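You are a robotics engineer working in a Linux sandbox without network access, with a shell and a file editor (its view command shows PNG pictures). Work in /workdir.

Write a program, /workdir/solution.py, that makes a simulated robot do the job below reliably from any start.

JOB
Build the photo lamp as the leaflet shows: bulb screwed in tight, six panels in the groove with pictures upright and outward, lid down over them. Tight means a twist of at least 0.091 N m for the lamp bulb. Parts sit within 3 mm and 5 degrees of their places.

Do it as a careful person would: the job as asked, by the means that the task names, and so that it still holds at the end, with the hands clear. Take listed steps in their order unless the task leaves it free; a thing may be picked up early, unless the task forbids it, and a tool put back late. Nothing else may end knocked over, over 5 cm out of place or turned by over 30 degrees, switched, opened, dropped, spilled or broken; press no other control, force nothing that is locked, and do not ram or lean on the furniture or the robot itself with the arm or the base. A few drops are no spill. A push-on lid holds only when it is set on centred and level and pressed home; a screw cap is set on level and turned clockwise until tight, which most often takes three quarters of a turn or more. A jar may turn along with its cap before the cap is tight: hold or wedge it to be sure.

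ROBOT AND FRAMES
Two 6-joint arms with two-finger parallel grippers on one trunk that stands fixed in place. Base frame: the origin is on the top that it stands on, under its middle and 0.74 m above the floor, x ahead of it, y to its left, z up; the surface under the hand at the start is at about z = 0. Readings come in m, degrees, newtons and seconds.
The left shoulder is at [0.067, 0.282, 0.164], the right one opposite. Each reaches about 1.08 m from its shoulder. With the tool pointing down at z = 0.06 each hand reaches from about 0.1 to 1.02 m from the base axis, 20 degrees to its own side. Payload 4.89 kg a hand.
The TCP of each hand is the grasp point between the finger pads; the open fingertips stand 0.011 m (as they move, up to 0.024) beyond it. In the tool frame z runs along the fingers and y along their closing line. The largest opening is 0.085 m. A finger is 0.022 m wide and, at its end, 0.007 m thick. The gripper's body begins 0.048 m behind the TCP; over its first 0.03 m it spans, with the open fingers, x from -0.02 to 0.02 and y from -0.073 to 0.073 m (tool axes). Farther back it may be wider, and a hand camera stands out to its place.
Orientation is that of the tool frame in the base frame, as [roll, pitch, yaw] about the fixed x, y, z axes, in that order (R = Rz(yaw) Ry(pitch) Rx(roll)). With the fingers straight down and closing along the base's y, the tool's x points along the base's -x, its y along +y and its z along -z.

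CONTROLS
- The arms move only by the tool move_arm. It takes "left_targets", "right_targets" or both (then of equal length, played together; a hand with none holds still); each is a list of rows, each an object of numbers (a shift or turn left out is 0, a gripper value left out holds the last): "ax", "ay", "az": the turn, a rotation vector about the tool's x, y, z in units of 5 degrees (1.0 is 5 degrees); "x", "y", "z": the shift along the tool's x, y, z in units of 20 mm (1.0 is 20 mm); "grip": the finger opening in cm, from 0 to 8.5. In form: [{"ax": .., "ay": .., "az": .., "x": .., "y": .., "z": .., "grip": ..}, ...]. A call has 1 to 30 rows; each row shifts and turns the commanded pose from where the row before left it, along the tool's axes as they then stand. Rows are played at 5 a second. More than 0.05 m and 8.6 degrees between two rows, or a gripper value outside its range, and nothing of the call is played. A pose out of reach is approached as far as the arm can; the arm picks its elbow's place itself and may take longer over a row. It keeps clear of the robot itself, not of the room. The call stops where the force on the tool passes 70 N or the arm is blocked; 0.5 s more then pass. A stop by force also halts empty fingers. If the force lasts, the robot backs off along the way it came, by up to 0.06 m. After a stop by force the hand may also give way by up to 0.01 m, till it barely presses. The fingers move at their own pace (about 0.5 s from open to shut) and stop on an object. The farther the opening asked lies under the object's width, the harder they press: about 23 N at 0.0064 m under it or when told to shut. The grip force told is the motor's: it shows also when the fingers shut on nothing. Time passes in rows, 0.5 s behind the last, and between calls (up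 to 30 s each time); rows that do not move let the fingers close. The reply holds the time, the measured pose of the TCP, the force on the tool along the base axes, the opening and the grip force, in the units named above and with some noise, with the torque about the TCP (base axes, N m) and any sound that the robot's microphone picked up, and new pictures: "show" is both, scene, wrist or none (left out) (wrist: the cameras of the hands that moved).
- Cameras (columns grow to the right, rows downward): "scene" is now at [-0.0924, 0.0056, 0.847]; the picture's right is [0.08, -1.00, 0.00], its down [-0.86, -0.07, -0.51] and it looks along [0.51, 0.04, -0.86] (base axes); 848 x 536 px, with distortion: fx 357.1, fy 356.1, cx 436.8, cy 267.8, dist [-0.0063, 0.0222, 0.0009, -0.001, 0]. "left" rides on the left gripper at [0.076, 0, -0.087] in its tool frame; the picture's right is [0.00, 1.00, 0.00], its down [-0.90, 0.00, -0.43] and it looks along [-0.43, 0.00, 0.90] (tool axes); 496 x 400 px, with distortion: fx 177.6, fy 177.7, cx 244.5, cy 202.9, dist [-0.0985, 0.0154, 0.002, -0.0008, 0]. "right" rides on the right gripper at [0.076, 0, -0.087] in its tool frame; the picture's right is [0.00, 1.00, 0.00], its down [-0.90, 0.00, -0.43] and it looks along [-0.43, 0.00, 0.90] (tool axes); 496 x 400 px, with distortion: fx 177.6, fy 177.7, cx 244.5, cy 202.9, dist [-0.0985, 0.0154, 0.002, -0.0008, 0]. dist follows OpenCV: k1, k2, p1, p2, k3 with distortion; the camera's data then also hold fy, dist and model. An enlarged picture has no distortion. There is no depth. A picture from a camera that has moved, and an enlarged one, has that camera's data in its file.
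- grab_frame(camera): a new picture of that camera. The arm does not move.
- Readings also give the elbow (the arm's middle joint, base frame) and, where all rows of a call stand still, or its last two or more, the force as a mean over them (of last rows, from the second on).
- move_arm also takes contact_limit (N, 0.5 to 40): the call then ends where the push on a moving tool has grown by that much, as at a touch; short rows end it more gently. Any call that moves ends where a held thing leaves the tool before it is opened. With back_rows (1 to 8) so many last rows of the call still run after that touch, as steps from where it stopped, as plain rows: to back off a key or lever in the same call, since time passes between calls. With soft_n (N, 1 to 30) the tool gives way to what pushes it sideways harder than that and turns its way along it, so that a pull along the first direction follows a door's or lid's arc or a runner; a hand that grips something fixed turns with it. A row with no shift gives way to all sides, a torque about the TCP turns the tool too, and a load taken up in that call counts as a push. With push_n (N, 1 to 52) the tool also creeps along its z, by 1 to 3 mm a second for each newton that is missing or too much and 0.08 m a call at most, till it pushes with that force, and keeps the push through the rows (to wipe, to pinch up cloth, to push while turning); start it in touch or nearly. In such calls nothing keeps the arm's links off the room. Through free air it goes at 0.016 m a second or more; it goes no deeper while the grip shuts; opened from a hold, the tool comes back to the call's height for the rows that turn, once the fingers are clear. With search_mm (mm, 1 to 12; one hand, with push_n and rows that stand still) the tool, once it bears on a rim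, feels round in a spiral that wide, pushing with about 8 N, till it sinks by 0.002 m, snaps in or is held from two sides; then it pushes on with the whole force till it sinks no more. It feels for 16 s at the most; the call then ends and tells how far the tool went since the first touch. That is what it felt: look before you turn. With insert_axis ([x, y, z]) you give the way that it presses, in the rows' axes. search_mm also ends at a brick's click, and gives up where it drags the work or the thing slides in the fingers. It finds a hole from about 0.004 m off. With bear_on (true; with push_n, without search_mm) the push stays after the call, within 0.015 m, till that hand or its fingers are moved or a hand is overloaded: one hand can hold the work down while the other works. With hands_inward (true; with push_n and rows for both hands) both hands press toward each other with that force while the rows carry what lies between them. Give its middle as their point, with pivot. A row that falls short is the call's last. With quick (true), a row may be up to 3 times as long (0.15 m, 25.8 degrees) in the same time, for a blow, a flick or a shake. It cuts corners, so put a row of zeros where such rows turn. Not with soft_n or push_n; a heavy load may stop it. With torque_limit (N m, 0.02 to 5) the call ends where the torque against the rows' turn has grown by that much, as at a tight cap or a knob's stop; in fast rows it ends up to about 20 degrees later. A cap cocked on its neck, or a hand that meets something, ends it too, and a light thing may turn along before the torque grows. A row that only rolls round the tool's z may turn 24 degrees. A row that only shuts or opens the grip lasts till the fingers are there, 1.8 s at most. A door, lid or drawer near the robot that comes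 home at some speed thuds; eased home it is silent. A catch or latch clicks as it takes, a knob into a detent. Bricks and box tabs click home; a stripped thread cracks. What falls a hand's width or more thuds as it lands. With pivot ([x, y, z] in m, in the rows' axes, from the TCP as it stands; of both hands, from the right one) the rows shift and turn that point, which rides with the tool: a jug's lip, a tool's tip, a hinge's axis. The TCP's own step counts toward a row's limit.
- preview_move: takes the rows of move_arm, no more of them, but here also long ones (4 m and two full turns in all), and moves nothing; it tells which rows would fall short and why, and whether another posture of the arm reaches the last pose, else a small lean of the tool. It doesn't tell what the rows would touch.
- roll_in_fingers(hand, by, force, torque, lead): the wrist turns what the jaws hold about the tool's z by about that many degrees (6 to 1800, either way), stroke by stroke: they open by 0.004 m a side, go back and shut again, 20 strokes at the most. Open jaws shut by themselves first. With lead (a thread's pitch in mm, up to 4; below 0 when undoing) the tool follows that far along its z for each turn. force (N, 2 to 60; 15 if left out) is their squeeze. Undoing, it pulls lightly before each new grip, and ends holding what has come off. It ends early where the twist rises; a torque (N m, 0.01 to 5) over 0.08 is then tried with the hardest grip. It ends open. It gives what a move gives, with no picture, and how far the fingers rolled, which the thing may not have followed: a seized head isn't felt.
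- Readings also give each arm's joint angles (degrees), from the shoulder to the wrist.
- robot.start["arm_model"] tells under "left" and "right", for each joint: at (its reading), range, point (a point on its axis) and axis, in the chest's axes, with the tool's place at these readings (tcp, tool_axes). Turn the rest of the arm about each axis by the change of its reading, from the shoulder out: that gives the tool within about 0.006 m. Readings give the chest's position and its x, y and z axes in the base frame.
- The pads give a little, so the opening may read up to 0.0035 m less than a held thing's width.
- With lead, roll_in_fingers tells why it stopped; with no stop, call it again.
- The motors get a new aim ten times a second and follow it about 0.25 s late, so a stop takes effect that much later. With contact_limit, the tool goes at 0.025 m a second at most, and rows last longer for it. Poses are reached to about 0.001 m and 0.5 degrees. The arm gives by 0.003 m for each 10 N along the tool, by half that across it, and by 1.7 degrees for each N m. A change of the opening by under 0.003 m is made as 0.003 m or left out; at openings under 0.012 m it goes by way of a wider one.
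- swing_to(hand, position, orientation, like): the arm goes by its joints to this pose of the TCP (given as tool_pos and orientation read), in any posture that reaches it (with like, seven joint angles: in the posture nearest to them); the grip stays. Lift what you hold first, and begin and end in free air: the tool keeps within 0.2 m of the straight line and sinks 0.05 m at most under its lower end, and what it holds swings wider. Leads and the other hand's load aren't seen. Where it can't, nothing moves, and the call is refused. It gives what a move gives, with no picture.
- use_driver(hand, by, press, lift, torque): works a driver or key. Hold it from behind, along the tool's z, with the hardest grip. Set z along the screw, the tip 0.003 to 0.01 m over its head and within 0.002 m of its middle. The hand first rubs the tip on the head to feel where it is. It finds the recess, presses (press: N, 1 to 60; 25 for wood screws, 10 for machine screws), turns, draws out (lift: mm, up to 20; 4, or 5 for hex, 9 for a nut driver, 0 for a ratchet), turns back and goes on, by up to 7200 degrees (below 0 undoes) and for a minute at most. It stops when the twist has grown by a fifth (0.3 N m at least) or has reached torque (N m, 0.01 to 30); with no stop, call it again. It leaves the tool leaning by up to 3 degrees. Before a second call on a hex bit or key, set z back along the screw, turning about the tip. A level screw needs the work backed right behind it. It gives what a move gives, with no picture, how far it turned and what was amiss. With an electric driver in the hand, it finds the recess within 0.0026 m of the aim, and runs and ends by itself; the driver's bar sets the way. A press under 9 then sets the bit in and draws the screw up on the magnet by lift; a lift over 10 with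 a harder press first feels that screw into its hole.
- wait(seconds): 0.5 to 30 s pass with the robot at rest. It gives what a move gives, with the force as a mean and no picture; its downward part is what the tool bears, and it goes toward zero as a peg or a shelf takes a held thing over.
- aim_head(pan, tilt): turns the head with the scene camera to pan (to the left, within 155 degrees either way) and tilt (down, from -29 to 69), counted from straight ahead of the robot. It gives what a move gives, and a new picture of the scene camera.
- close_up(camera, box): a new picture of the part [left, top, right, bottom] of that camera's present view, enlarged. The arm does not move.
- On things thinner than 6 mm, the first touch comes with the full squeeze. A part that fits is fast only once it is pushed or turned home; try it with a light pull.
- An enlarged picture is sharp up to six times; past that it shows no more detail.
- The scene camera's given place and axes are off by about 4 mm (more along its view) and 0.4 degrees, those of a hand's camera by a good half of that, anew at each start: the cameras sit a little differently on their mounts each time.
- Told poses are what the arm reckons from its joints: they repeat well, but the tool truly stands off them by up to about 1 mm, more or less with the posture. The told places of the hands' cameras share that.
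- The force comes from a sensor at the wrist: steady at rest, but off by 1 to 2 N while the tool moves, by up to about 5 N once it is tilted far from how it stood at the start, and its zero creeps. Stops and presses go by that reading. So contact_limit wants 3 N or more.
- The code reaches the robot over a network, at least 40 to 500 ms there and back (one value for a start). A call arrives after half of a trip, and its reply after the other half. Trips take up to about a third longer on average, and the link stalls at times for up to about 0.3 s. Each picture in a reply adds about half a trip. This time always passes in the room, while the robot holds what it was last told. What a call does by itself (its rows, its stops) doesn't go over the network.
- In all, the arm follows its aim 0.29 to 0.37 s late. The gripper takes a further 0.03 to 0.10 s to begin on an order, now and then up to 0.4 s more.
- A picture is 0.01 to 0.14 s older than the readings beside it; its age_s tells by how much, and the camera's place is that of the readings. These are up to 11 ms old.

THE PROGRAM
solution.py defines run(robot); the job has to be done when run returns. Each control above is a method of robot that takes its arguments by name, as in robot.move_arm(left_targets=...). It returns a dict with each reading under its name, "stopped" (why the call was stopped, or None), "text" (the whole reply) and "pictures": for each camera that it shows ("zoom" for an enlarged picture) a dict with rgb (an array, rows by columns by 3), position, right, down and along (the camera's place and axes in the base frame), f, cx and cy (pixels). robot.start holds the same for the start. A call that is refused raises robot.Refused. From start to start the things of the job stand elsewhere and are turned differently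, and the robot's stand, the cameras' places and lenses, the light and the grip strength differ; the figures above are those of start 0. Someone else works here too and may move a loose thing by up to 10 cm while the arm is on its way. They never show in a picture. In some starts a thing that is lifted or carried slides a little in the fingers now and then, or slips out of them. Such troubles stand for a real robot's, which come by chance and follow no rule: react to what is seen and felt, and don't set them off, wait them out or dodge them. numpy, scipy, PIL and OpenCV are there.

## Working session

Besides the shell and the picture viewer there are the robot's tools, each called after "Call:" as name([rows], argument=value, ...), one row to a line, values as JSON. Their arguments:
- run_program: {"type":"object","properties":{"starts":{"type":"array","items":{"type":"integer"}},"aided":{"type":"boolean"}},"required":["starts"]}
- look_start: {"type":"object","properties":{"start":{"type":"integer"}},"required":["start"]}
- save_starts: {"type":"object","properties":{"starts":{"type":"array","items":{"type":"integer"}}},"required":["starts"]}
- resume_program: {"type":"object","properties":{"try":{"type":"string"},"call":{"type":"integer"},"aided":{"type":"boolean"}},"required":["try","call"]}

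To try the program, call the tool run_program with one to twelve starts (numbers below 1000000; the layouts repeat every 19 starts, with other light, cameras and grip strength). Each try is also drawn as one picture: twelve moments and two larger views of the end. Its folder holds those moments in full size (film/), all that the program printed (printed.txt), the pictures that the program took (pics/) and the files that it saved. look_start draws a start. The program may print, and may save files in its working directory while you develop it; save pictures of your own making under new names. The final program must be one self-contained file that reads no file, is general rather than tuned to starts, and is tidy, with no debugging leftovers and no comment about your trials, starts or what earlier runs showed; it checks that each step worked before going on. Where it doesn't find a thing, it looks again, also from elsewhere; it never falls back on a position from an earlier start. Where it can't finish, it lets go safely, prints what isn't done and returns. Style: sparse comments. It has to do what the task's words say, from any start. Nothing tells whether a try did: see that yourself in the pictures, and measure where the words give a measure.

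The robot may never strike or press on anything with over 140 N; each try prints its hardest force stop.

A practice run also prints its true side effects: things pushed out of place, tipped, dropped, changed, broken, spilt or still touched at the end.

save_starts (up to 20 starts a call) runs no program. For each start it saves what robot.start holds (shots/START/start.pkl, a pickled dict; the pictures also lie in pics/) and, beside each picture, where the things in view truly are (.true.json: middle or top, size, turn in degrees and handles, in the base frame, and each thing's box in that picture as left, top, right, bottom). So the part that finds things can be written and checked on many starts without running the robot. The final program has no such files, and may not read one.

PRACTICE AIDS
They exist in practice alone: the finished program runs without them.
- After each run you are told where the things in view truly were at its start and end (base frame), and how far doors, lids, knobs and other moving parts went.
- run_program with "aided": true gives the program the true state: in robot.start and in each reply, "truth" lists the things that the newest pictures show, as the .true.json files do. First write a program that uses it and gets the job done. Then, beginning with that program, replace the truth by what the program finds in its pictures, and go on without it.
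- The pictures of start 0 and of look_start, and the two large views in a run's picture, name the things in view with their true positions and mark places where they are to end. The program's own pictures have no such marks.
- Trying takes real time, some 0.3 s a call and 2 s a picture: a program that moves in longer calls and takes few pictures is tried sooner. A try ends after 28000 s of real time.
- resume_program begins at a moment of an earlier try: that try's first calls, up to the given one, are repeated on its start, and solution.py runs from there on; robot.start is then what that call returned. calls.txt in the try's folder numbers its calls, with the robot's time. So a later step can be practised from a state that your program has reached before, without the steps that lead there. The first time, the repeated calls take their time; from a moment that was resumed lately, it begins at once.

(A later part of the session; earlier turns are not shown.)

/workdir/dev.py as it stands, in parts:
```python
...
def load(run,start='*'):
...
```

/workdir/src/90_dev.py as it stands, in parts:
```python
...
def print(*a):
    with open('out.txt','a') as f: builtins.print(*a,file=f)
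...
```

```bash
cd /workdir; cat src/40_bench.py src/50_bulb.py
```

```text
# ---------------------------------------------------------------- the bench

MAST = beads([0, 0, 0], [0, 0, 0.8], 0.045)
PANEL_BALLS = np.vstack([beads([-0.0275, 0, z], [0.0275, 0, z], 0.004) for z in (0.004, 0.03, 0.06, 0.088)])
BULB_BALLS = beads(0.01 * Z, DOME * Z, BULB_R)
LID_BALLS = np.vstack([np.c_[outline(hexagon(r, 0.006), 5)[:, :3], np.full(30, 0.008)] for r in (0.03, 0.06)]
                      + [[0, 0, 0.022, 0.014]])
BASE_BALLS = np.c_[outline(hexagon(0.055, 0.012), 5)[:, :3], np.full(30, 0.012)]
LOOKOUTS = [(0.33, -0.2), (0.33, 0.1), (0.3, -0.38), (0.42, -0.05), (0.25, -0.05)]
HIGH = 0.38


class Bench:
    """Keeps track of the things on the bench and moves the arms among them."""

    def __init__(self, robot):
        readings = dict(robot.start)
        self.left, self.right = (Arm(robot, name, readings) for name in ("left", "right"))
        self.base = self.board = self.lid = self.bulb = self.leaflet = self.switch = None
        self.waiting = list(range(len(HOLDERS)))
        self.filled = []
        self.bulb_in = False

    def other(self, arm):
        return self.right if arm is self.left else self.left

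    def panels(self):
        waiting = [holder(self.board, k) for k in self.waiting] if self.board is not None else []
        return waiting + [groove(self.base, face) for face in self.filled]

    def bulb_pose(self):
        return self.base @ pose(BULB_HOME * Z) if self.bulb_in else self.bulb

    def obstacles(self, arm, beside=None):
        """Balls that fill all the arm must keep off; the other hand is at `beside`, else where it is now."""
        other = self.other(arm)
        beside = other.aim if beside is None else beside
        parts = [MAST, other.body(beside), carried(beside, self.fingers(other))]
        things = [(self.base, BASE_BALLS), (self.lid, LID_BALLS), (self.bulb_pose(), BULB_BALLS)]
        parts += [carried(T, balls) for T, balls in things + [(T, PANEL_BALLS) for T in self.panels()] if T is not None]
        if self.leaflet is not None:
            points = leaflet_points(self.leaflet, 0.025)
            parts.append(np.c_[points, np.full(len(points), 0.012)])
        return np.vstack(parts)

    @staticmethod
    def fingers(arm):
        balls = {"panel": PANEL_BALLS, "bulb": BULB_BALLS, "lid": LID_BALLS}
        return FINGERS if arm.load is None else np.vstack([FINGERS, carried(arm.held, balls[arm.load])])

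    @staticmethod
    def berth(arm):
        return downward([0.60, 0.28 * arm.side, HIGH], -60 * arm.side)

    def fits(self, arm, poses, margin=0.004):
        """Whether the arm can stand at all these poses while the other one is parked."""
        obstacles = self.obstacles(arm, self.berth(self.other(arm)))
        return all(arm.reaches(T, 2) and arm.room(T, obstacles).min() > margin for T in poses)

    def stand(self, arm, place, offset, swing=0):
        """An upright tool pose at this offset (tool axes) from a place, turned by about `swing` from the present one."""
        wish = heading(-arm.aim[:3, 0]) + swing
        for yaw in sorted(range(-180, 180, 15), key=lambda yaw: abs(wrap(yaw - wish))):
            T = downward(place, yaw) @ pose(offset)
            if self.fits(arm, [T], 0.01):
                return T
        raise Trouble(f"the {arm.name} arm can't get over {place.round(3)}")

    def travel(self, arm, goal, grip=None):
        """Goes straight to the goal where that is clear, else over the top."""
        arm.rebase()
        obstacles, extra, start = self.obstacles(arm), self.fingers(arm), arm.aim
        need = np.minimum(np.minimum(arm.room(start, obstacles, extra), arm.room(goal, obstacles, extra)) - 0.003, 0.015)

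        def raised(T, z):
            return shifted(T, max(z - T[2, 3], 0) * Z)

        ways = [[]] + [[raised(start, z), raised(goal, z)] for z in (0.16, 0.22, 0.3, HIGH)]
        ways += [[raised(start, z), downward([x, 0.1 * arm.side, z], 0), raised(goal, z)]
                 for z, x in ((0.24, 0.3), (HIGH, 0.4))]
        for stops in ways:
            poses = arm.way([start, *stops, goal])
            if poses and all(np.all(arm.room(T, obstacles, extra) > need) for T in poses):
                return arm.play(poses, grip)
        raise Trouble(f"the {arm.name} arm has no clear way to {goal[:3, 3].round(3)}")

    def park(self, arm):
        if gap(arm.aim, self.berth(arm))[0] > 0.01:
            self.travel(arm, self.berth(arm))

    def go(self, arm, goal, grip=None):
        self.park(self.other(arm))
        self.travel(arm, goal, grip)

    def look(self, arm, points=None, *, past=()):
        """A picture that knows what the tall things and the hand's load hide, but for those named in `past`."""
        view = arm.look(points)
        if "load" not in past and arm.load is not None:
            view.own.append({"panel": panel_hull, "bulb": bulb_hull, "lid": lid_hull}[arm.load](view.tool @ arm.held))
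        return self.screen(view, past)

    def screen(self, view, past=()):
        view.hidden = []
        if "panels" not in past:
            view.hidden += [panel_hull(T, 0.005, 0.021) for T in self.panels()]
        if "bulb" not in past and self.bulb_pose() is not None:
            view.hidden.append(bulb_hull(self.bulb_pose()))
        return view

    def overviews(self, arm):
        """Whole pictures of the bench, from one place after another."""
        for x, y in LOOKOUTS:
            spot = downward([x, y, 0.35], 0)
            if self.fits(arm, [spot]):
                self.go(arm, spot)
                yield self.look(arm, past=("panels", "bulb"))

    def mask(self, view, but=None):
        """Hides the known things in a picture, so that the others stand out."""
        hulls = {"base": (self.base, base_hull), "board": (self.board, board_hull), "lid": (self.lid, lid_hull),
                 "leaflet": (self.leaflet, leaflet_points)}
        view.hidden += [hull(T) for name, (T, hull) in hulls.items() if T is not None and name != but]
        return view

    def survey(self):
        for arm in (self.left, self.right):
            arm.move(shifted(arm.aim, (HIGH - arm.aim[2, 3]) * Z), step=0.04)
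        finders = {"leaflet": find_leaflet, "base": find_base, "board": find_board, "lid": find_lid}
        for view in self.overviews(self.right):
            for name, find in finders.items():
                if getattr(self, name) is None:
                    setattr(self, name, find(self.mask(view)))
            missing = [name for name in finders if getattr(self, name) is None]
            if not missing:
                return
        raise Trouble("can't find the " + " or the ".join(missing))

    def search(self, arm, name, find):
        for view in self.overviews(arm):
            found = find(self.mask(view, name))
            if found is not None:
                return found
        raise Trouble(f"can't find the {name}")

    def accept_base(self, view, B, **how):
        """Takes over the base's pose if the picture shows it near B."""
        before = self.base
        self.base = same_way(B, before, 60)
        B, fit = fit_base(self.screen(view), self.base, self.filled, **how)
        print("base", (B - before)[:2, 3] * 1000, heading(B[:3, 0]), fit.share, fit.count)
        found = fit.share > 0.55 and fit.count > 20
        self.base = B if found else before
        return found

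    def see_base(self, arm, view=None):
        """Measures the base from where the hand is; tells whether it could do so without moving."""
        view = view or self.look(arm, base_hull(self.base))
        if self.accept_base(view, self.base, slack=(0.0007, 0.0007, 0.7), reaches=(3, 2)):
            return True
        edges = base_outline(self.base, view.eye, self.filled)[0]
        if self.accept_base(view, nearest_match(self.screen(view), self.base, edges, brightness)):
            return True
        for view in self.overviews(arm):
            for B in base_guesses(self.mask(view, "base")):
                if self.accept_base(view, B):
                    return False
        raise Trouble("can't find the base")

    def see_board(self, arm):
        """Measures the panel board from where the hand is; tells whether it was where it had been."""
        D, fit = track_board(self.look(arm, board_hull(self.board)), self.board)
        print("board", D[:2, 3], heading(D[:3, 0]), fit.share, fit.count)
        if fit.share > 0.45 and fit.count > 20:
            self.board = D
            return True
        self.board = self.search(arm, "board", find_board)
        return False

    def calibrate(self, arm):
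        """Looks at the base from four sides to learn how the camera sits, and where the switch is."""
        for _ in range(4):
            if arm.calibrated:
                return
            views, bases = [], []
            ahead = -arm.side * arm.solve(downward(self.base[:3, 3] + 0.15 * Z, 0))[0][0]
            for yaw, z in ((-135, 0.17), (-45, 0.135), (45, 0.17), (135, 0.135)):
                spots = [downward(self.base[:3, 3] + z * Z, ahead + yaw) @ pose([0.02, 0, -up]) for up in (0, 0.04, 0.08)]
                spot = next((T for T in spots if self.fits(arm, [T], 0.012)), None)
                if spot is None:
                    continue
                self.go(arm, spot, 0.085)
                view = self.look(arm, base_hull(self.base))
                fits = (fit_plate(view, same_way(B, self.base, 60)) for B in base_guesses(view, (self.base[:3, 3], 0.11)))
                B = next((B for B in fits if B is not None), None)
                if B is None:
                    self.base = same_way(self.search(arm, "base", find_base), self.base, 60)
                    break
                self.base = flat(*B[:2, 3], heading(B[:3, 0]))
                views.append(view)
                bases.append(B)
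            if len(views) >= 3:
                mount, base, miss = calibrate(views, bases)
                print("calibrated", arm.name, mount, base[:3, 3], heading(base[:3, 0]), miss)
                if miss < 0.8:
                    arm.mount, arm.calibrated, self.base = mount, True, base
                    self.switch = switch_face(views, base)
        if not arm.calibrated:
            raise Trouble(f"can't calibrate the {arm.name} camera on the base")


# ---------------------------------------------------------------- the bulb

# Tool poses in the bulb's axes.
ACROSS = [pose([-0.0135, 0, 0.023], np.c_[-side * Z, side * Y, X]) for side in (1, -1)]
FROM_DOME = pose(0.0605 * Z, np.c_[X, -Y, -Z])
BULB_OPENING = 0.038
TIGHT = 0.12


def close_on(arm, name, T, width):
    """Shuts the fingers on a thing that should be this wide."""
    arm.grip(0.0)
    if abs(arm.width - width) > max(0.002, 0.15 * width):
        raise Trouble(f"the fingers missed the {name}")
    arm.load, arm.held = name, inv(arm.tool) @ T


def check_hold(arm, width):
    if arm.width < 0.6 * width:
        raise Trouble(f"the {arm.load} slipped out of the fingers")


def let_go(arm, opening):
    arm.grip(opening)
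    arm.load = arm.held = None


def backed(T, distance):
    return T @ pose(-distance * Z)


def bulb_near(bench, arm, spot):
    """Has a close look at a spot; gives the bulb's pose if it is there."""
    stands = [downward(spot * [1, 1, 0] + 0.15 * Z, yaw) @ pose([-0.02, 0, -up])
              for up in (0, 0.08) for yaw in (0, 45, -45, 90, -90, 135)]
    stand = next((T for T in stands if bench.fits(arm, [T], 0.01)), None)
    if stand is None:
        return None
    bench.go(arm, stand, 0.085)
    score, T = find_bulb(bench.look(arm, spot + corners([-0.055, -0.055, -0.02], [0.055, 0.055, 0.06])), spot)
    print("bulb near", spot, score, T[:3, 3], T[:3, 2])
    return T if score > 0.55 else None


def locate_bulb(bench):
    bench.bulb = None
    for view in bench.overviews(bench.right):
        bench.mask(view, "lid")
        guesses = sorted((find_bulb(view, spot) for spot in white_spots(view)), key=lambda guess: -guess[0])
        print("bulb guesses", [(round(s, 2), T[:3, 3]) for s, T in guesses])
        for score, T in guesses[:2]:
            if score > 0.45:
                bench.bulb = bulb_near(bench, bench.right, apply(T, 0.04 * Z))
                if bench.bulb is not None:
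                    return
    raise Trouble("can't find the bulb")


def stands_upright(bulb):
    return bulb[2, 2] > 0.7


def bulb_grasps(bulb):
    if stands_upright(bulb):
        return [downward(apply(bulb, 0.055 * Z), yaw) for yaw in (0, 45, -45, 90, -90, 135, -135, 180)]
    level = lying_bulb(apply(bulb, 0.04 * Z), heading(bulb[:3, 2]))
    return [level @ G @ pose(-tilt * 0.0002 * Z, turn(side * tilt * Y)) for tilt in (0, 15, 25) for G in ACROSS for side in (1, -1)]


def pick_bulb(bench):
    """Takes the bulb by its dome if it stands, else across its neck; gives the arm that holds it."""
    locate_bulb(bench)
    options = [(arm, k) for arm in (bench.right, bench.left) for k, T in enumerate(bulb_grasps(bench.bulb))
               if bench.fits(arm, [T, shifted(T, 0.06 * Z), shifted(T, 0.12 * Z)])]
    if not options:
        raise Trouble("the bulb is out of reach")
    arm, k = options[0]
    views = []
    for height in (0.10, 0.055):
        bench.go(arm, shifted(bulb_grasps(bench.bulb)[k], height * Z), 0.085)
        views.append(bench.look(arm, bulb_hull(bench.bulb), past=("bulb",)))
        slack = [0.003, 0.003, 0.003, 2, 2] if stands_upright(bench.bulb) else [0.005, 0.003, 0.003, 4, 0.5]
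        bench.bulb, fit = fit_bulb(views, bench.bulb, slack, (14, 7, 3))
        print("bulb fit", fit.x, fit.share, apply(bench.bulb, 0.033 * Z), bench.bulb[:3, 2])
        if fit.good[-1].sum() < 0.5 * fit.seen[-1].sum():
            raise Trouble("the bulb has moved")
    grasp = bulb_grasps(bench.bulb)[k]
    arm.move(shifted(grasp, 0.035 * Z), BULB_OPENING)
    if arm.feel(grasp, 6.0) and gap(arm.tool, grasp)[0] > 0.004:
        raise Trouble("something is in the way of the fingers at the bulb")
    close_on(arm, "bulb", bench.bulb, 2 * BULB_R)
    bench.bulb = None
    arm.move(shifted(grasp, 0.06 * Z), step=0.01)
    check_hold(arm, 2 * BULB_R)
    return arm


def see_held_bulb(bench, arm, watchers, slack):
    T = arm.tool @ arm.held
    views = [bench.look(watcher, bulb_hull(T), past=("load", "panels")) for watcher in watchers]
    for view in views[1:]:
        view.hidden += views[0].own
    T, fit = fit_bulb(views, T, slack, (14, 7, 3))
    print("held bulb", fit.x, fit.share, fit.count)
    if fit.share > 0.5:
        arm.held = inv(arm.tool) @ T


def hand_over(bench, giver):
    """The other hand takes the bulb by its dome; gives that arm."""
    taker = bench.other(giver)
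    slant = turn(-45 * taker.side * X) @ flat(0, 0, 90 * taker.side)[:3, :3]
    tool = np.linalg.inv(giver.held)[:3, :3]
    giver.held = giver.held @ flat(0, 0, heading(tool[:, 2]))
    for place in grid([0.30, 0.25, 0.35], [-0.05, -0.12], [0.16, 0.2, 0.26]):
        T = pose(place, slant)
        if bench.fits(giver, [T @ inv(giver.held)], 0.012) and bench.fits(taker, [T @ FROM_DOME, backed(T @ FROM_DOME, 0.07)], 0.012):
            break
    else:
        raise Trouble("there is no room to pass the bulb to the other hand")
    bench.go(giver, T @ inv(giver.held))
    bench.travel(taker, backed(T @ FROM_DOME, 0.06), 0.085)
    check_hold(giver, 2 * BULB_R)
    see_held_bulb(bench, giver, (giver, taker), [0.002, 0.0005, 0.003, 0.5, 4])
    T = giver.tool @ giver.held
    taker.move(backed(T @ FROM_DOME, 0.03), BULB_OPENING)
    taker.move(backed(T @ FROM_DOME, 0.008), step=0.008)
    taker.settle(T @ FROM_DOME, 0.004)
    close_on(taker, "bulb", T, 2 * BULB_R)
    let_go(giver, BULB_OPENING)
    giver.move(backed(giver.aim, 0.06), step=0.015)
    see_held_bulb(bench, taker, (taker, giver), [0.001, 0.0005, 0.001, 0.5, 2])
    return taker


def free_arc(bench, arm, z):
    """The longest clockwise turn (first yaw, degrees) that the hand can make over the socket."""
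    ahead = -arm.side * arm.solve(downward(bench.base[:3, 3] + z * Z, 0))[0][0]
    obstacles = bench.obstacles(arm, bench.berth(bench.other(arm)))
    best, run = [], []
    for yaw in ahead + np.arange(160, -161, -10):
        T = downward(bench.base[:3, 3] + z * Z, yaw)
        run = run + [yaw] if arm.reaches(T, 2) and arm.room(T, obstacles).min() > 0.008 else []
        best = max(best, run, key=len)
    if len(best) < 7:
        raise Trouble("there is no room to turn the hand over the socket")
    return best[0], min(best[0] - best[-1], 240)


def helix(start, centre, degrees, step):
    """Poses that turn clockwise about an upright axis and follow the thread down."""
    turns = np.linspace(0, degrees, int(np.ceil(degrees / step)) + 1)[1:]
    return [flat(*centre[:2], -a, -PITCH * a / 360) @ pose(-centre * [1, 1, 0]) @ start for a in turns]


def start_thread(bench, arm):
    """Sets the held bulb into the socket and gives it its first turn."""
    def tool_for(z):
        axis = arm.held[:3, 2]
        level = turn(angle(axis, -Z) * unit(np.cross(axis, -Z) + 1e-12))
        R = downward(Z, yaw)[:3, :3] @ level
        return pose(bench.base[:3, 3] + z * Z - R @ arm.held[:3, 3], R)

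    for _ in range(4):
        yaw, arc = free_arc(bench, arm, 0.09)
        bench.go(arm, tool_for(SOCKET_Z + 0.02))
        check_hold(arm, 2 * BULB_R)
        if bench.see_base(arm) and gap(arm.aim, tool_for(SOCKET_Z + 0.02))[0] < 0.005:
            break
    see_held_bulb(bench, arm, (arm,), [0.0005, 0.0003, 0.002, 0.3, 2])
    arm.move(tool_for(SOCKET_Z + 0.008), step=0.006)
    arm.settle(tool_for(SOCKET_Z + 0.003))
    arm.feel(shifted(arm.aim, -0.014 * Z), 4.0, 0.001)
    print("tip", (arm.tool @ arm.held)[:3, 3], bench.base[:3, 3])
    if (arm.tool @ arm.held)[2, 3] > SOCKET_Z - 0.003:
        raise Trouble("the bulb does not enter the socket")
    arm.move(shifted(arm.aim, -0.001 * Z))
    arm.follow(helix(arm.aim, bench.base[:3, 3], arc, 8), torque_limit=0.09)
    tip = (arm.tool @ arm.held)[2, 3]
    let_go(arm, BULB_OPENING)
    bench.bulb_in = True
    return tip


def tighten(arm):
    """Presses the base down through the bulb and turns on in small steps; gives the twist reached."""
    arm.move(shifted(arm.aim, -0.002 * Z))
    twists = [0.0]
    for _ in range(24):
        arm.follow(route(arm.aim, arm.aim @ flat(0, 0, 2.5), swing=1.3))
        twists.append(arm.read("ft_torque")[2])
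        if twists[-1] > 0.22:
            break
    print("twists", twists)
    return np.mean(sorted(twists)[-3:])


def screw_tight(bench, arm, tip):
    for _ in range(10):
        yaw, arc = free_arc(bench, arm, 0.08)
        grasp = downward(bench.base[:3, 3] + (tip + 0.051) * Z, yaw)
        arm.play(arm.way([arm.aim, shifted(grasp, 0.004 * Z)]))
        arm.rebase()
        arm.settle(grasp)
        idle = arm.read("ft_torque")[2]
        close_on(arm, "bulb", bench.base @ pose(tip * Z), 2 * BULB_R)
        arm.move(shifted(arm.aim, -0.001 * Z))
        stopped = arm.follow(route(arm.aim, arm.aim @ flat(0, 0, arc / 2)) + route(arm.aim @ flat(0, 0, arc / 2), arm.aim @ flat(0, 0, arc)), torque_limit=0.07)
        tip = (arm.tool @ arm.held)[2, 3]
        tight = stopped and tip < BULB_HOME + 0.002 and tighten(arm) - idle > TIGHT
        let_go(arm, BULB_OPENING)
        if tight:
            arm.move(shifted(arm.aim, 0.06 * Z))
            return
    raise Trouble("the bulb does not get tight")


def fit_the_bulb(bench):
    arm = pick_bulb(bench)
    if abs(arm.held[2, 2]) < 0.7:
        arm = hand_over(bench, arm)
    screw_tight(bench, arm, start_thread(bench, arm))
```

```bash
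cd /workdir; cat src/60_panels.py src/70_lid.py src/90_dev.py
```

```text
# ---------------------------------------------------------------- the panels

# Tool poses in a panel's axes, the upright ones first.
PANEL_GRASPS = [downward(0.085 * Z, yaw) @ pose(R=turn(tilt * Y)) for tilt in (0, 12, -12, 22, -22, 30, -30) for yaw in (0, 180)]
PANEL_OPENING = 0.025
DEPTH = PLATE_Z - GROOVE_Z
OVER = 0.105


def plan_panel(bench, face):
    """An arm, a holder and a grasp that suit both the holder and the groove."""
    for margin in (0.012, 0.004):
        for arm in (bench.left, bench.right):
            for G in PANEL_GRASPS:
                def fits(T):
                    return bench.fits(arm, [shifted(T @ G, z * Z) for z in (0, 0.05, OVER)], margin)

                if fits(groove(bench.base, face)):
                    for k in sorted(bench.waiting, key=lambda k: (HOLDERS[k][0], -HOLDERS[k][1])):
                        if fits(holder(bench.board, k)):
                            return arm, k, G
    raise Trouble("no panel can be brought to the groove")


def pick_panel(bench, arm, k, G):
    for _ in range(5):
        hover = shifted(holder(bench.board, k) @ G, 0.045 * Z)
        bench.go(arm, hover, PANEL_OPENING)
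        if bench.see_board(arm) and gap(hover, shifted(holder(bench.board, k) @ G, 0.045 * Z))[0] < 0.005:
            break
    grasp = holder(bench.board, k) @ G
    arm.settle(shifted(grasp, 0.035 * Z))
    if arm.feel(grasp @ inv(arm.tool) @ arm.aim):
        arm.move(hover)
        raise Trouble("something is in the way of the fingers at the panel")
    close_on(arm, "panel", holder(bench.board, k), PANEL[1])
    arm.held = inv(G) @ pose((grasp - arm.tool)[2, 3] * Z)
    bench.waiting.remove(k)
    out, up = shifted(arm.aim, 0.02 * Z), shifted(arm.aim, (OVER + 0.003) * Z)
    aside = shifted(up, -0.027 * np.sign(HOLDERS[k][0] + 0.001) * bench.board[:3, 0])
    arm.play(route(arm.aim, out, step=0.005) + route(out, up, step=0.02) + route(up, aside, step=0.015))
    check_hold(arm, PANEL[1])
    view = bench.look(arm, apply(arm.tool @ arm.held, corners([-0.045, -0.01, 0], [0.045, 0.01, 0.05])), past=("load", "panels"))
    arm.held = inv(view.tool) @ panel_sideways(view, view.tool @ arm.held)
    see_foot(arm, view)


def see_foot(arm, view):
    """Gives how far the panel's foot lay off where it was thought to be."""
    check_hold(arm, PANEL[1])
    T = view.tool @ arm.held
    found = panel_foot(view, T)
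    print("held panel", None if found is None else (inv(T) @ found)[0, 3] * 1000)
    if found is None:
        return 0.0
    arm.held = inv(view.tool) @ found
    return gap(T, found)[0]


def seat_panel(bench, arm, face):
    def tool_for(height, offset=(0, 0)):
        return groove(bench.base, face) @ pose([*offset, height]) @ inv(arm.held)

    def foot():
        return (inv(groove(bench.base, face)) @ arm.tool @ arm.held)[:3, 3]

    def measure():
        view = bench.look(arm, np.vstack([base_hull(bench.base), apply(arm.tool @ arm.held, corners([-0.045, 0, 0], [0.045, 0, 0.02]))]))
        see_foot(arm, view)
        return bench.see_base(arm, view)

    def come_down():
        for _ in range(5):
            bench.go(arm, tool_for(OVER))
            if measure() and gap(arm.aim, tool_for(OVER))[0] < 0.004:
                break
        arm.settle(tool_for(OVER - 0.008))
        if arm.feel(tool_for(DEPTH + 0.01) @ inv(arm.tool) @ arm.aim):
            raise Trouble("something is in the panel's way")

    come_down()
    for offset in [(0, 0), (0, 0), (0, 0.0005), (0, -0.0005), (0.001, 0), (-0.001, 0)]:
        if not measure():
            come_down()
            continue
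        for height in (0.006, 0.0035, 0.0015):
            arm.settle(tool_for(DEPTH + height, offset))
            print("foot", foot() * 1000)
        arm.feel(shifted(arm.aim, -(DEPTH + 0.004) * Z), 4.0, 0.001)
        print("foot after", foot() * 1000)
        if foot()[2] < 0.006:
            let_go(arm, 0.02)
            bench.filled.append(face)
            arm.move(shifted(arm.aim, 0.05 * Z), step=0.01)
            return
        arm.move(shifted(arm.aim, (DEPTH + 0.01 - foot()[2]) * Z))
    raise Trouble("a panel does not enter the groove")


def fit_a_panel(bench):
    face = next(face for face in (bench.switch + np.array([3, 2, 4, 1, 5, 0])) % 6 if face not in bench.filled)
    arm, k, G = plan_panel(bench, face)
    print("PANEL", face, arm.name, k, turn_of(G[:3, :3]))
    pick_panel(bench, arm, k, G)
    seat_panel(bench, arm, face)


def see_leans(bench, arm, swing=0):
    """Looks down into the lamp: how far the top of each panel lies outward of its place."""
    for _ in range(3):
        bench.go(arm, bench.stand(arm, bench.base[:3, 3], [-0.072, 0, -0.16], swing), PANEL_OPENING)
        view = bench.look(arm, base_hull(bench.base, 0.11))
        before = bench.base
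        if bench.see_base(arm, view) and gap(before, bench.base)[0] < 0.006:
            view.hidden = []
            leans, clearness = np.array([panel_lean(view, groove(bench.base, face)) for face in range(6)]).T
            print("LEANS", arm.name, leans * 1000, clearness.round(1), bench.base[:2, 3])
            return leans
    raise Trouble("can't see into the lamp")


def right_panel(bench, arm, face, lean, past):
    """A panel tips over till a wall of the groove holds it. Tipped fully one way, its foot lies at the other wall;
    nudged from there just past upright, it rests on that wall."""
    def tool_for(y, z=0.02):
        return groove(bench.base, face) @ pose([0, y, z]) @ G

    G = next((G for G in PANEL_GRASPS if bench.fits(arm, [groove(bench.base, face) @ pose(z * Z) @ G for z in (0.02, 0.05)], 0.008)), None)
    if G is None:
        return
    bench.go(arm, tool_for(0, 0.05), PANEL_OPENING)
    arm.settle(tool_for(0, 0.034))
    side, play = np.sign(lean), (arm.width - PANEL[1]) / 2
    if not arm.feel(tool_for(0) @ inv(arm.tool) @ arm.aim):
        if abs(lean) < 0.004:
            arm.settle(tool_for(side * play))
            arm.settle(tool_for(side * (play + 0.0043)), 0.001)
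        arm.settle(tool_for(-side * (play - 0.002)), 0.002)
        arm.settle(tool_for(-side * (play + past)), 0.0007)
        print("nudged", face, lean * 1000, ((inv(groove(bench.base, face)) @ arm.tool)[1, 3] + side * play) * 1000)
        arm.move(shifted(arm.aim, side * 0.003 * groove(bench.base, face)[:3, 1]), step=0.0003)
    arm.play(route(arm.aim, tool_for(0)) + route(tool_for(0), tool_for(0, 0.05)))


def right_the_panels(bench, arm):
    """Gives the leans that are left. A last look from the opposite side evens out the camera's errors."""
    leans = see_leans(bench, arm)
    for past, allowed in ((0.0008, 0.0016), (0.0012, 0.0018), (0.0016, 0.002), (0.001, 0.0022), (0.0018, 0.0024)):
        if np.abs(leans).max() < allowed:
            break
        for face in np.argsort(leans):
            if abs(leans[face]) >= allowed:
                right_panel(bench, arm, face, leans[face], past)
        leans = see_leans(bench, arm)
    first = bench.base
    leans = (leans + see_leans(bench, arm, 180)) / 2
    bench.base = shifted(bench.base, (first - bench.base)[:3, 3] / 2)
    return leans


# ---------------------------------------------------------------- the lid

# Tool poses in the lid's axes, the upright ones first.
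LID_GRASPS = [downward(0.0215 * Z, yaw) @ pose(R=turn(tilt * Y)) @ pose(-(0.016 + 0.0001 * abs(tilt)) * Z)
              for tilt in (0, 10, -10, 18, -18, 26, -26, 34, -34) for yaw in range(0, 360, 30)]
LID_OPENING = 0.05
PANEL_TOP, LID_DEPTH = GROOVE_Z + PANEL[2], 0.008


def lid_seats(bench, arm, G):
    """The lid's places on top of the panels that the arm reaches with this grasp."""
    seats = [bench.base @ flat(0, 0, yaw, PANEL_TOP) for yaw in range(0, 360, 60)]
    return [T for T in seats if bench.fits(arm, [shifted(T @ G, z * Z) for z in (-0.01, 0.04)], 0.008)]


def plan_lid(bench):
    for arm in (bench.right, bench.left):
        for G in LID_GRASPS:
            if bench.fits(arm, [shifted(bench.lid @ G, z * Z) for z in (0, 0.06, 0.12)]) and lid_seats(bench, arm, G):
                return arm, G
    raise Trouble("the lid is out of reach")


def pick_lid(bench):
    arm, G = plan_lid(bench)
    views = []
    for height in (0.12, 0.06):
        bench.go(arm, shifted(bench.lid @ G, height * Z), LID_OPENING)
        views.append(bench.look(arm, lid_hull(bench.lid)))
        T, fit = fit_lid(views, bench.lid, reaches=(20, 10, 4, 2))
        print("lid", fit.x, fit.share, T[:3, 3], T[:3, 2])
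        if fit.good[-1].sum() < 0.55 * fit.seen[-1].sum():
            raise Trouble("the lid has moved")
        bench.lid = T
    grasp = bench.lid @ G
    arm.move(backed(grasp, 0.03))
    if arm.feel(grasp @ inv(arm.tool) @ arm.aim) and gap(arm.tool, grasp)[0] > 0.004:
        raise Trouble("something is in the way of the fingers at the lid")
    close_on(arm, "lid", bench.lid, 2 * KNOB_R)
    bench.lid = None
    arm.play(route(arm.aim, shifted(arm.aim, 0.03 * Z), step=0.01) + route(shifted(arm.aim, 0.03 * Z), shifted(arm.aim, 0.125 * Z), step=0.02))
    see_held_lid(bench, arm)
    return arm


def see_held_lid(bench, arm):
    check_hold(arm, 2 * KNOB_R)
    T = arm.tool @ arm.held
    T, fit = fit_lid([bench.look(arm, lid_hull(T), past=("load", "panels", "bulb"))], T, (0.002, 0.002, 0.002, 2, 2, 2), (20, 10, 4, 2))
    print("held lid", fit.x, fit.share, fit.count)
    if fit.share > 0.55:
        arm.held = inv(arm.tool) @ T


def seat_lid(bench, arm, leans):
    """Lowers the lid over the panels; tells whether it went down."""
    normals = np.array([groove(bench.base, face)[:3, 1] for face in range(6)])
    shifts = grid(steps(0.002, 0.0002), steps(0.002, 0.0002), [0.0])
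    shift = shifts[((shifts @ normals.T - leans) ** 4).sum(1).argmin()]
    seat = min(lid_seats(bench, arm, inv(arm.held)), key=lambda T: gap(T, arm.aim @ arm.held)[1])

    def tool_for(height, offset=np.zeros(3)):
        return shifted(seat, offset + height * Z) @ inv(arm.held)

    def depth():
        return PANEL_TOP - (arm.tool @ arm.held)[2, 3]

    bench.go(arm, tool_for(0.03))
    for offset in [shift, *(shift + 0.0015 * normals[[0, 2, 4]])]:
        see_held_lid(bench, arm)
        for height in (0.008, 0.003):
            arm.settle(tool_for(height, offset), 0.006)
        if not arm.feel(shifted(arm.aim, -0.016 * Z), 5.0, 0.001):
            break
        print("lid depth", depth() * 1000, (inv(seat) @ arm.tool @ arm.held)[:2, 3] * 1000)
        if depth() > LID_DEPTH - 0.0025:
            arm.settle(tool_for(0.002 - LID_DEPTH), 0.001)
            arm.feel(shifted(arm.aim, -0.008 * Z), 12.0, 0.001)
            print("pressed", depth() * 1000, (inv(seat) @ arm.tool @ arm.held)[:2, 3] * 1000)
            bench.lid = arm.tool @ arm.held
            let_go(arm, LID_OPENING)
            arm.move(backed(arm.aim, 0.05), step=0.01)
            return True
        arm.move(tool_for(0.02), step=0.005)
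    arm.move(tool_for(0.04), step=0.005)
    return False


def fit_the_lid(bench):
    bench.lid = bench.search(bench.right, "lid", find_lid)
    arm = plan_lid(bench)[0]
    leans = right_the_panels(bench, arm)
    arm = pick_lid(bench)
    for _ in range(3):
        if seat_lid(bench, arm, leans):
            return
        leans = right_the_panels(bench, bench.other(arm))
    raise Trouble("the lid does not go down over the panels")



import pickle, builtins, os, traceback
LOG=[];CALLS=[0];NOW={}
def print(*a):
    with open('out.txt','a') as f: builtins.print(*a,file=f)
np.set_printoptions(precision=4,suppress=True,linewidth=200,legacy='1.25')
def show(arm,tag=''):
    L=arm.readings;h=arm.name
    extra=[l[:150] for l in L['text'].split('\n') if l and not l.startswith(('left_','right_','time','chest','head pan','stops so','truth','left joints allow','right joints allow','stopped'))]
    print('  #%d'%CALLS[0],tag,h[0],'t',L['time'],L[h+'_tool_pos'],'err',np.round((arm.tool-arm.aim)[:3,3]*1000,1),np.round(turn_of(arm.tool[:3,:3]@arm.aim[:3,:3].T),1),'F',L[h+'_wrist_force'],'T',L[h+'_ft_torque'][2],'w',L[h+'_grip_width'],L[h+'_gripper_force'],(L['stopped'] or '')[:150],extra or '')
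_follow,_look,_grip=Arm.follow,Bench.look,Arm.grip
def follow(self,*a,**k):
    r=_follow(self,*a,**k);show(self,'go');return r
def grip(self,*a,**k):
    r=_grip(self,*a,**k);show(self,'grip');return r
def look(self,arm,*a,**k):
    v=_look(self,arm,*a,**k)
    d=dict(v.__dict__);d['rgb']=v.rgb.astype(np.uint8);d['hand']=arm.name;d['mount']=arm.mount.copy();d['width']=arm.width;d['held']=arm.held
    d['state']={k:(list(x) if isinstance(x,list) else x) for k,x in self.__dict__.items() if k not in('left','right')}
    print('  look',len(LOG),arm.name);LOG.append(1)
    with open('views.pkl','ab') as f: pickle.dump(d,f)
    return v
Arm.follow,Bench.look,Arm.grip=follow,look,grip
class Counted:
    def __init__(s,r): s.r=r;s.start=r.start;s.Refused=r.Refused
    def __getattr__(s,n):
        f=getattr(s.r,n)
        def g(*a,**k):
            CALLS[0]+=1;return f(*a,**k)
        return g
def checkpoint(bench,tag=''):
    d={k:v for k,v in bench.__dict__.items() if k not in('left','right')}
    arms={a.name:{k:v for k,v in a.__dict__.items() if k not in('robot','readings')} for a in (bench.left,bench.right)}
    pickle.dump((d,arms,CALLS[0]),open(f'state{CALLS[0]}.pkl','wb'));print('CHECKPOINT',CALLS[0],tag)
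def restore(robot,blob):
    import base64,zlib
    d,arms,n=pickle.loads(zlib.decompress(base64.b64decode(blob)));CALLS[0]=n
    b=Bench.__new__(Bench);b.__dict__.update(d);readings=dict(robot.start)
    for n,x in arms.items():
        a=Arm.__new__(Arm);a.__dict__.update(x);a.robot=robot;a.readings=readings;setattr(b,n,a)
    return b
```

```bash
cd /workdir; cat dev.py plan.py lg.sh brief.sh; cat truth.txt | head -60; ls runs | tail -30
```

```text
import pickle,glob,sys
for f in sorted(glob.glob('/workdir/src/[1-8]*.py')): exec(compile(open(f).read(),f,'exec'))
np.set_printoptions(precision=4,suppress=True,linewidth=200,legacy='1.25')
def load(run,start='*'):
    d=glob.glob(f'/workdir/runs/{int(run):03d}_start{start}')[0]
    out=[]
    with open(d+'/views.pkl','rb') as f:
        while True:
            try: s=pickle.load(f)
            except EOFError: break
            v=View.__new__(View);v.own=[];v.__dict__.update(s);v.rgb=v.rgb.astype(np.float32);out.append(v)
    return out
def draw(v,pts=(),scale=2,hid=False,gain=1):
    im=cv2.resize(np.clip(v.rgb*gain,0,255).astype(np.uint8),None,fx=scale,fy=scale,interpolation=cv2.INTER_CUBIC)
    if hid:
        m=cv2.resize(v.cover(v.own+v.hidden),None,fx=scale,fy=scale,interpolation=cv2.INTER_NEAREST)>0
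        im[m]=im[m]*0.7+np.array([0,0,70])
    for P,col in pts:
        if len(P):
          for u in (v.pixels(np.asarray(P)[:,:3])+.5)*scale-.5: cv2.circle(im,(int(np.clip(u[0],-9e3,9e3)*16),int(np.clip(u[1],-9e3,9e3)*16)),20,col,-1,cv2.LINE_AA,4)
    return im
def fitpts(f,E,i=0):
    return [(E[f.good[i]],(0,255,0)),(E[f.seen[i]&~f.good[i]],(255,0,0))]
def sheet(ims,cols,out='/workdir/m1.png'):
    w=max(i.shape[1] for i in ims);h=max(i.shape[0] for i in ims)
    W=np.zeros((h*((len(ims)+cols-1)//cols),w*cols,3),np.uint8)
    for k,i in enumerate(ims): W[(k//cols)*h:(k//cols)*h+i.shape[0],(k%cols)*w:(k%cols)*w+i.shape[1]]=i
    cv2.imwrite(out,W[...,::-1])
def plot(x,y,marks=(),top=.08,w=1200,h=120):
    im=np.full((h,w,3),255,np.uint8);u=(x-x[0])/(x[-1]-x[0])*(w-1);v=h-1-np.clip(y/top,0,1)*(h-2)
    cv2.polylines(im,[np.c_[u,v].astype(np.int32)],False,(0,0,0))
    for m in marks: cv2.circle(im,(int(u[m]),int(v[m])),4,(255,0,0),-1)
    return im
from dev import *
import json,time
for s in range(19):
    st=pickle.load(open(f'shots/{s}/start.pkl','rb'))
    class R: start=st
    b=Bench(R)
    tr={}
    for f in glob.glob(f'shots/{s}/pics/*.true.json'):
        J=json.load(open(f));J=J if isinstance(J,list) else J.get('things',J)
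        for t in J: tr.setdefault(t['name'],[]).append(t)
    if s==0: print({k:v[0] for k,v in tr.items() if k in('photo lamp lid',)})
    break
#!/bin/bash
# lg.sh run start from to : log between call numbers
awk -v a=$3 -v b=$4 '/^  #/{n=substr($1,2)+0} n>=a&&n<=b' /workdir/runs/$(printf %03d $1)_start$2/out.txt | grep -v "^  look" | sed 's/stopped in row \([0-9]*\) ([a-z]* hand): the force on the tool changed.*/TOUCH\1/; s/stopped in row \([0-9]*\) ([a-z]* hand): /STOP\1 /; s/  */ /g; s/\[ /[/g; s/ \]/]/g; s/, /,/g; s/ t [0-9.]* / /; s/\([0-9]\.[0-9]\{4\}\)[0-9]*/\1/g' | cut -c1-${5:-190}
#!/bin/bash
# brief.sh [dir]: the program's own prints, compact
d=${1:-$(ls -d /workdir/runs/* | tail -1)}; echo $d
cut -c1-200 $d/out.txt | grep -v "^  [#l]" | tr '\n' ';' | sed 's/PANEL/\nPANEL/g; s/  */ /g; s/\([0-9]\.[0-9][0-9][0-9]\)[0-9]*/\1/g; s/foot \[[^]]*\];foot \[[^]]*\];foot \[/foot [/g'; echo
==  0 [0.2523, 0.2949, 0.2764] [-179.9, 0.2, -180.0] [0.3869, 0.0361, 0.3128] [180.0, 0.0, 180.0] [4.7, 59.5] [-0.0001, 0.0, 0.1641]
   photo lamp base [0.227, 0.008, 0.02] [0.15, 0.13, 0.04] -19.0 0 [0.0, 0.04] 
   photo panel [0.142, 0.278, 0.054] [0.059, 0.004, 0.09] -92.0 3 [0.009, 0.099] 
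   photo panel [0.194, 0.276, 0.054] [0.059, 0.004, 0.09] -92.0 0 [0.009, 0.099] 
   photo panel [0.252, 0.274, 0.054] [0.059, 0.004, 0.09] -92.0 3 [0.009, 0.099] 
   photo panel [0.138, 0.178, 0.054] [0.059, 0.004, 0.09] -92.0 3 [0.009, 0.099] 
   photo panel [0.19, 0.176, 0.054] [0.059, 0.004, 0.09] -92.0 0 [0.009, 0.099] 
   photo panel [0.248, 0.174, 0.054] [0.059, 0.004, 0.09] -92.0 3 [0.009, 0.099] 
   photo lamp lid [0.153, -0.249, 0.026] [0.15, 0.13, 0.034] -4.0 0 [0.009, 0.043] 
   lamp bulb [0.142, -0.13, 0.043] [0.026, 0.026, 0.066] -89.0 0 [0.01, 0.076] 
   photo lamp leaflet [0.489, -0.004, 0.133] [0.42, 0.193, 0.265] -83.0 0 [0.0, 0.265] 
   panel board [0.193, 0.226, 0.012] [0.196, 0.15, 0.023] -92.0 0 [0.0, 0.023] 
   lid board [0.188, -0.224, 0.012] [0.23, 0.15, 0.023] -89.0 0 [0.0, 0.023] 
==  1 [0.5606, 0.0221, 0.3132] [-180.0, 0.0, -180.0] [0.5716, -0.5299, 0.2633] [180.0, 0.1, 179.9] [-24.1, 60.3] [0.0, -0.0002, 0.1641]
   photo lamp base [0.271, -0.186, 0.02] [0.15, 0.13, 0.04] 146.0 0 [0.0, 0.04] 
   photo panel [0.189, 0.077, 0.054] [0.059, 0.004, 0.09] -92.0 3 [0.009, 0.099] 
   photo panel [0.242, 0.075, 0.054] [0.059, 0.004, 0.09] -92.0 0 [0.009, 0.099] 
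   photo panel [0.299, 0.073, 0.054] [0.059, 0.004, 0.09] -92.0 3 [0.009, 0.099] 
   photo panel [0.186, -0.023, 0.054] [0.059, 0.004, 0.09] -92.0 3 [0.009, 0.099] 
   photo panel [0.238, -0.025, 0.054] [0.059, 0.004, 0.09] -92.0 0 [0.009, 0.099] 
   photo panel [0.295, -0.027, 0.054] [0.059, 0.004, 0.09] -92.0 3 [0.009, 0.099] 
   photo lamp lid [0.229, -0.521, 0.026] [0.15, 0.13, 0.034] -73.0 0 [0.009, 0.043] 
   photo lamp leaflet [0.495, -0.088, 0.133] [0.42, 0.193, 0.265] -92.0 0 [0.0, 0.265] 
   folded cleaning cloth [0.89, 0.21, 0.13] [0.161, 0.168, 0.02] 180.0 0 [0.119, 0.141] 
   panel board [0.24, 0.025, 0.012] [0.196, 0.15, 0.023] -92.0 0 [0.0, 0.023] 
   lid board [0.222, -0.423, 0.012] [0.23, 0.15, 0.023] -92.0 0 [0.0, 0.023] 
==  2 [0.6433, 0.0736, 0.2648] [180.0, 0.0, -180.0] [0.5915, -0.495, 0.3258] [180.0, 0.0, 180.0] [-25.1, 68.8] [0.0001, -0.0002, 0.1641]
   photo lamp base [0.29, -0.136, 0.02] [0.15, 0.13, 0.04] 83.0 0 [0.0, 0.04] 
   photo panel [0.174, 0.134, 0.054] [0.059, 0.004, 0.09] -88.0 3 [0.009, 0.099] 
   photo panel [0.226, 0.136, 0.054] [0.059, 0.004, 0.09] -88.0 0 [0.009, 0.099] 
   photo panel [0.283, 0.139, 0.054] [0.059, 0.004, 0.09] -88.0 3 [0.009, 0.099] 
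   photo panel [0.178, 0.034, 0.054] [0.059, 0.004, 0.09] -88.0 3 [0.009, 0.099] 
   photo panel [0.23, 0.037, 0.054] [0.059, 0.004, 0.09] -88.0 0 [0.009, 0.099] 
   photo panel [0.288, 0.039, 0.054] [0.059, 0.004, 0.09] -88.0 3 [0.009, 0.099] 
   photo lamp lid [0.232, -0.482, 0.026] [0.15, 0.13, 0.034] 81.0 0 [0.009, 0.043] 
   folded cleaning cloth [0.89, 0.26, 0.13] [0.161, 0.168, 0.02] 180.0 0 [0.119, 0.141] 
   photo lamp leaflet [0.526, -0.219, 0.133] [0.42, 0.193, 0.265] -93.0 0 [0.0, 0.265] 
==  3 [0.5191, 0.2122, 0.3143] [180.0, 0.0, 179.9] [0.5192, -0.2133, 0.3446] [180.0, 0.0, 179.9] [-11.1, 63.5] [-0.0, 0.0001, 0.1641]
   photo lamp base [0.299, -0.077, 0.02] [0.15, 0.13, 0.04] -79.0 0 [0.0, 0.04] 
   photo panel [0.217, 0.176, 0.054] [0.059, 0.004, 0.09] -87.0 3 [0.009, 0.099] 
   photo panel [0.27, 0.18, 0.054] [0.059, 0.004, 0.09] -87.0 0 [0.009, 0.099] 
   photo panel [0.327, 0.183, 0.054] [0.059, 0.004, 0.09] -87.0 3 [0.009, 0.099] 
   photo panel [0.223, 0.076, 0.054] [0.059, 0.004, 0.09] -87.0 3 [0.009, 0.099] 
   photo panel [0.276, 0.08, 0.054] [0.059, 0.004, 0.09] -87.0 0 [0.009, 0.099] 
   photo panel [0.333, 0.083, 0.054] [0.059, 0.004, 0.09] -87.0 3 [0.009, 0.099] 
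   photo lamp lid [0.322, -0.426, 0.026] [0.15, 0.13, 0.034] 25.0 0 [0.009, 0.043] 
   lamp bulb [0.34, -0.248, 0.022] [0.026, 0.026, 0.066] -125.0 90 [0.006, 0.037] 
   photo lamp leaflet [0.559, -0.203, 0.133] [0.42, 0.193, 0.265] -90.0 0 [0.0, 0.265] 
   panel board [0.273, 0.13, 0.012] [0.196, 0.15, 0.023] -87.0 0 [0.0, 0.023] 
   lid board [0.3, -0.325, 0.012] [0.23, 0.15, 0.023] -93.0 0 [0.0, 0.023] 
==  4 [0.6013, 0.2605, 0.3012] [180.0, 0.1, -180.0] [0.5323, -0.1786, 0.2891] [-180.0, 0.0, 179.9] [-18.2, 62.9] [0.0001, 0.0001, 0.1642]
   photo lamp base [0.282, -0.043, 0.02] [0.15, 0.13, 0.04] 9.0 0 [0.0, 0.04] 
   photo panel [0.225, 0.204, 0.054] [0.059, 0.004, 0.09] -93.0 3 [0.009, 0.099] 
   photo panel [0.278, 0.201, 0.054] [0.059, 0.004, 0.09] -93.0 0 [0.009, 0.099] 
   photo panel [0.335, 0.199, 0.054] [0.059, 0.004, 0.09] -93.0 3 [0.009, 0.099] 
   photo panel [0.22, 0.104, 0.054] [0.059, 0.004, 0.09] -93.0 3 [0.009, 0.099] 
   photo panel [0.273, 0.101, 0.054] [0.059, 0.004, 0.09] -93.0 0 [0.009, 0.099] 
   photo panel [0.33, 0.099, 0.054] [0.059, 0.004, 0.09] -93.0 3 [0.009, 0.099] 
   photo lamp lid [0.333, -0.374, 0.025] [0.15, 0.13, 0.034] 34.0 7 [0.0, 0.05] 
   lamp bulb [0.29, -0.232, 0.022] [0.026, 0.026, 0.066] 12.0 90 [0.009, 0.035] 
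008_start18
008_start4
008_start8
009_start4
010_start4
011_start4
012_start4
013_start4
014_start4
015_start4
016_start4
017_start4
018_start4
019_start0
019_start1
019_start2
019_start3
019_start5
019_start6
019_start7
019_start8
020_start6
021_start0
021_start1
021_start2
021_start3
021_start5
021_start7
021_start8
021_start9
```

```bash
cd /workdir; python - <<'P'
import json,glob
for s in (0,1,5):
    for f in sorted(glob.glob(f'shots/{s}/pics/*scene.true.json')):
        d=json.load(open(f))
        print(s,f)
        for t in (d if isinstance(d,list) else d.get('things',d)):
            if 'panel' in t['name'] and 'board' not in t['name']: continue
            print('  ',{k:v for k,v in t.items() if k not in('box',)})
P
```

```text
0 shots/0/pics/000_scene.true.json
   {'name': 'photo lamp base', 'centre': [0.227, 0.008, 0.02], 'size': [0.15, 0.13, 0.04], 'yaw': -19.0, 'tilt': 0, 'foot_top_z': [0.0, 0.04]}
   {'name': 'photo lamp lid', 'centre': [0.153, -0.249, 0.026], 'size': [0.15, 0.13, 0.034], 'yaw': -4.0, 'tilt': 0, 'foot_top_z': [0.009, 0.043]}
   {'name': 'lamp bulb', 'centre': [0.142, -0.13, 0.043], 'size': [0.026, 0.026, 0.066], 'yaw': -89.0, 'tilt': 0, 'foot_top_z': [0.01, 0.076]}
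   {'name': 'photo lamp leaflet', 'centre': [0.489, -0.004, 0.133], 'size': [0.42, 0.193, 0.265], 'yaw': -83.0, 'tilt': 0, 'foot_top_z': [0.0, 0.265]}
   {'name': 'panel board', 'centre': [0.193, 0.226, 0.012], 'size': [0.196, 0.15, 0.023], 'yaw': -92.0, 'tilt': 0, 'foot_top_z': [0.0, 0.023]}
   {'name': 'lid board', 'centre': [0.188, -0.224, 0.012], 'size': [0.23, 0.15, 0.023], 'yaw': -89.0, 'tilt': 0, 'foot_top_z': [0.0, 0.023]}
1 shots/1/pics/000_scene.true.json
   {'name': 'photo lamp base', 'centre': [0.271, -0.186, 0.02], 'size': [0.15, 0.13, 0.04], 'yaw': 146.0, 'tilt': 0, 'foot_top_z': [0.0, 0.04]}
   {'name': 'photo lamp lid', 'centre': [0.229, -0.521, 0.026], 'size': [0.15, 0.13, 0.034], 'yaw': -73.0, 'tilt': 0, 'foot_top_z': [0.009, 0.043]}
   {'name': 'photo lamp leaflet', 'centre': [0.495, -0.088, 0.133], 'size': [0.42, 0.193, 0.265], 'yaw': -92.0, 'tilt': 0, 'foot_top_z': [0.0, 0.265]}
   {'name': 'folded cleaning cloth', 'centre': [0.89, 0.21, 0.13], 'size': [0.161, 0.168, 0.02], 'yaw': 180.0, 'tilt': 0, 'foot_top_z': [0.119, 0.141]}
   {'name': 'panel board', 'centre': [0.24, 0.025, 0.012], 'size': [0.196, 0.15, 0.023], 'yaw': -92.0, 'tilt': 0, 'foot_top_z': [0.0, 0.023]}
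   {'name': 'lid board', 'centre': [0.222, -0.423, 0.012], 'size': [0.23, 0.15, 0.023], 'yaw': -92.0, 'tilt': 0, 'foot_top_z': [0.0, 0.023]}
5 shots/5/pics/000_scene.true.json
   {'name': 'photo lamp base', 'centre': [0.284, -0.032, 0.02], 'size': [0.15, 0.13, 0.04], 'yaw': -21.0, 'tilt': 0, 'foot_top_z': [0.0, 0.04]}
   {'name': 'photo lamp lid', 'centre': [0.283, -0.308, 0.026], 'size': [0.15, 0.13, 0.034], 'yaw': -21.0, 'tilt': 0, 'foot_top_z': [0.009, 0.043]}
   {'name': 'lamp bulb', 'centre': [0.222, -0.172, 0.022], 'size': [0.026, 0.026, 0.066], 'yaw': -7.0, 'tilt': 90, 'foot_top_z': [0.009, 0.035]}
   {'name': 'photo lamp leaflet', 'centre': [0.508, -0.052, 0.133], 'size': [0.42, 0.193, 0.265], 'yaw': -87.0, 'tilt': 0, 'foot_top_z': [0.0, 0.265]}
   {'name': 'lid board', 'centre': [0.24, -0.27, 0.012], 'size': [0.23, 0.15, 0.023], 'yaw': -90.0, 'tilt': 0, 'foot_top_z': [0.0, 0.023]}
   {'name': 'panel board', 'centre': [0.24, 0.175, 0.012], 'size': [0.196, 0.15, 0.023], 'yaw': -90.0, 'tilt': 0, 'foot_top_z': [0.0, 0.023]}
   {'name': 'folded cleaning cloth', 'centre': [0.89, 0.36, 0.13], 'size': [0.161, 0.168, 0.02], 'yaw': 180.0, 'tilt': 0, 'foot_top_z': [0.119, 0.141]}
```

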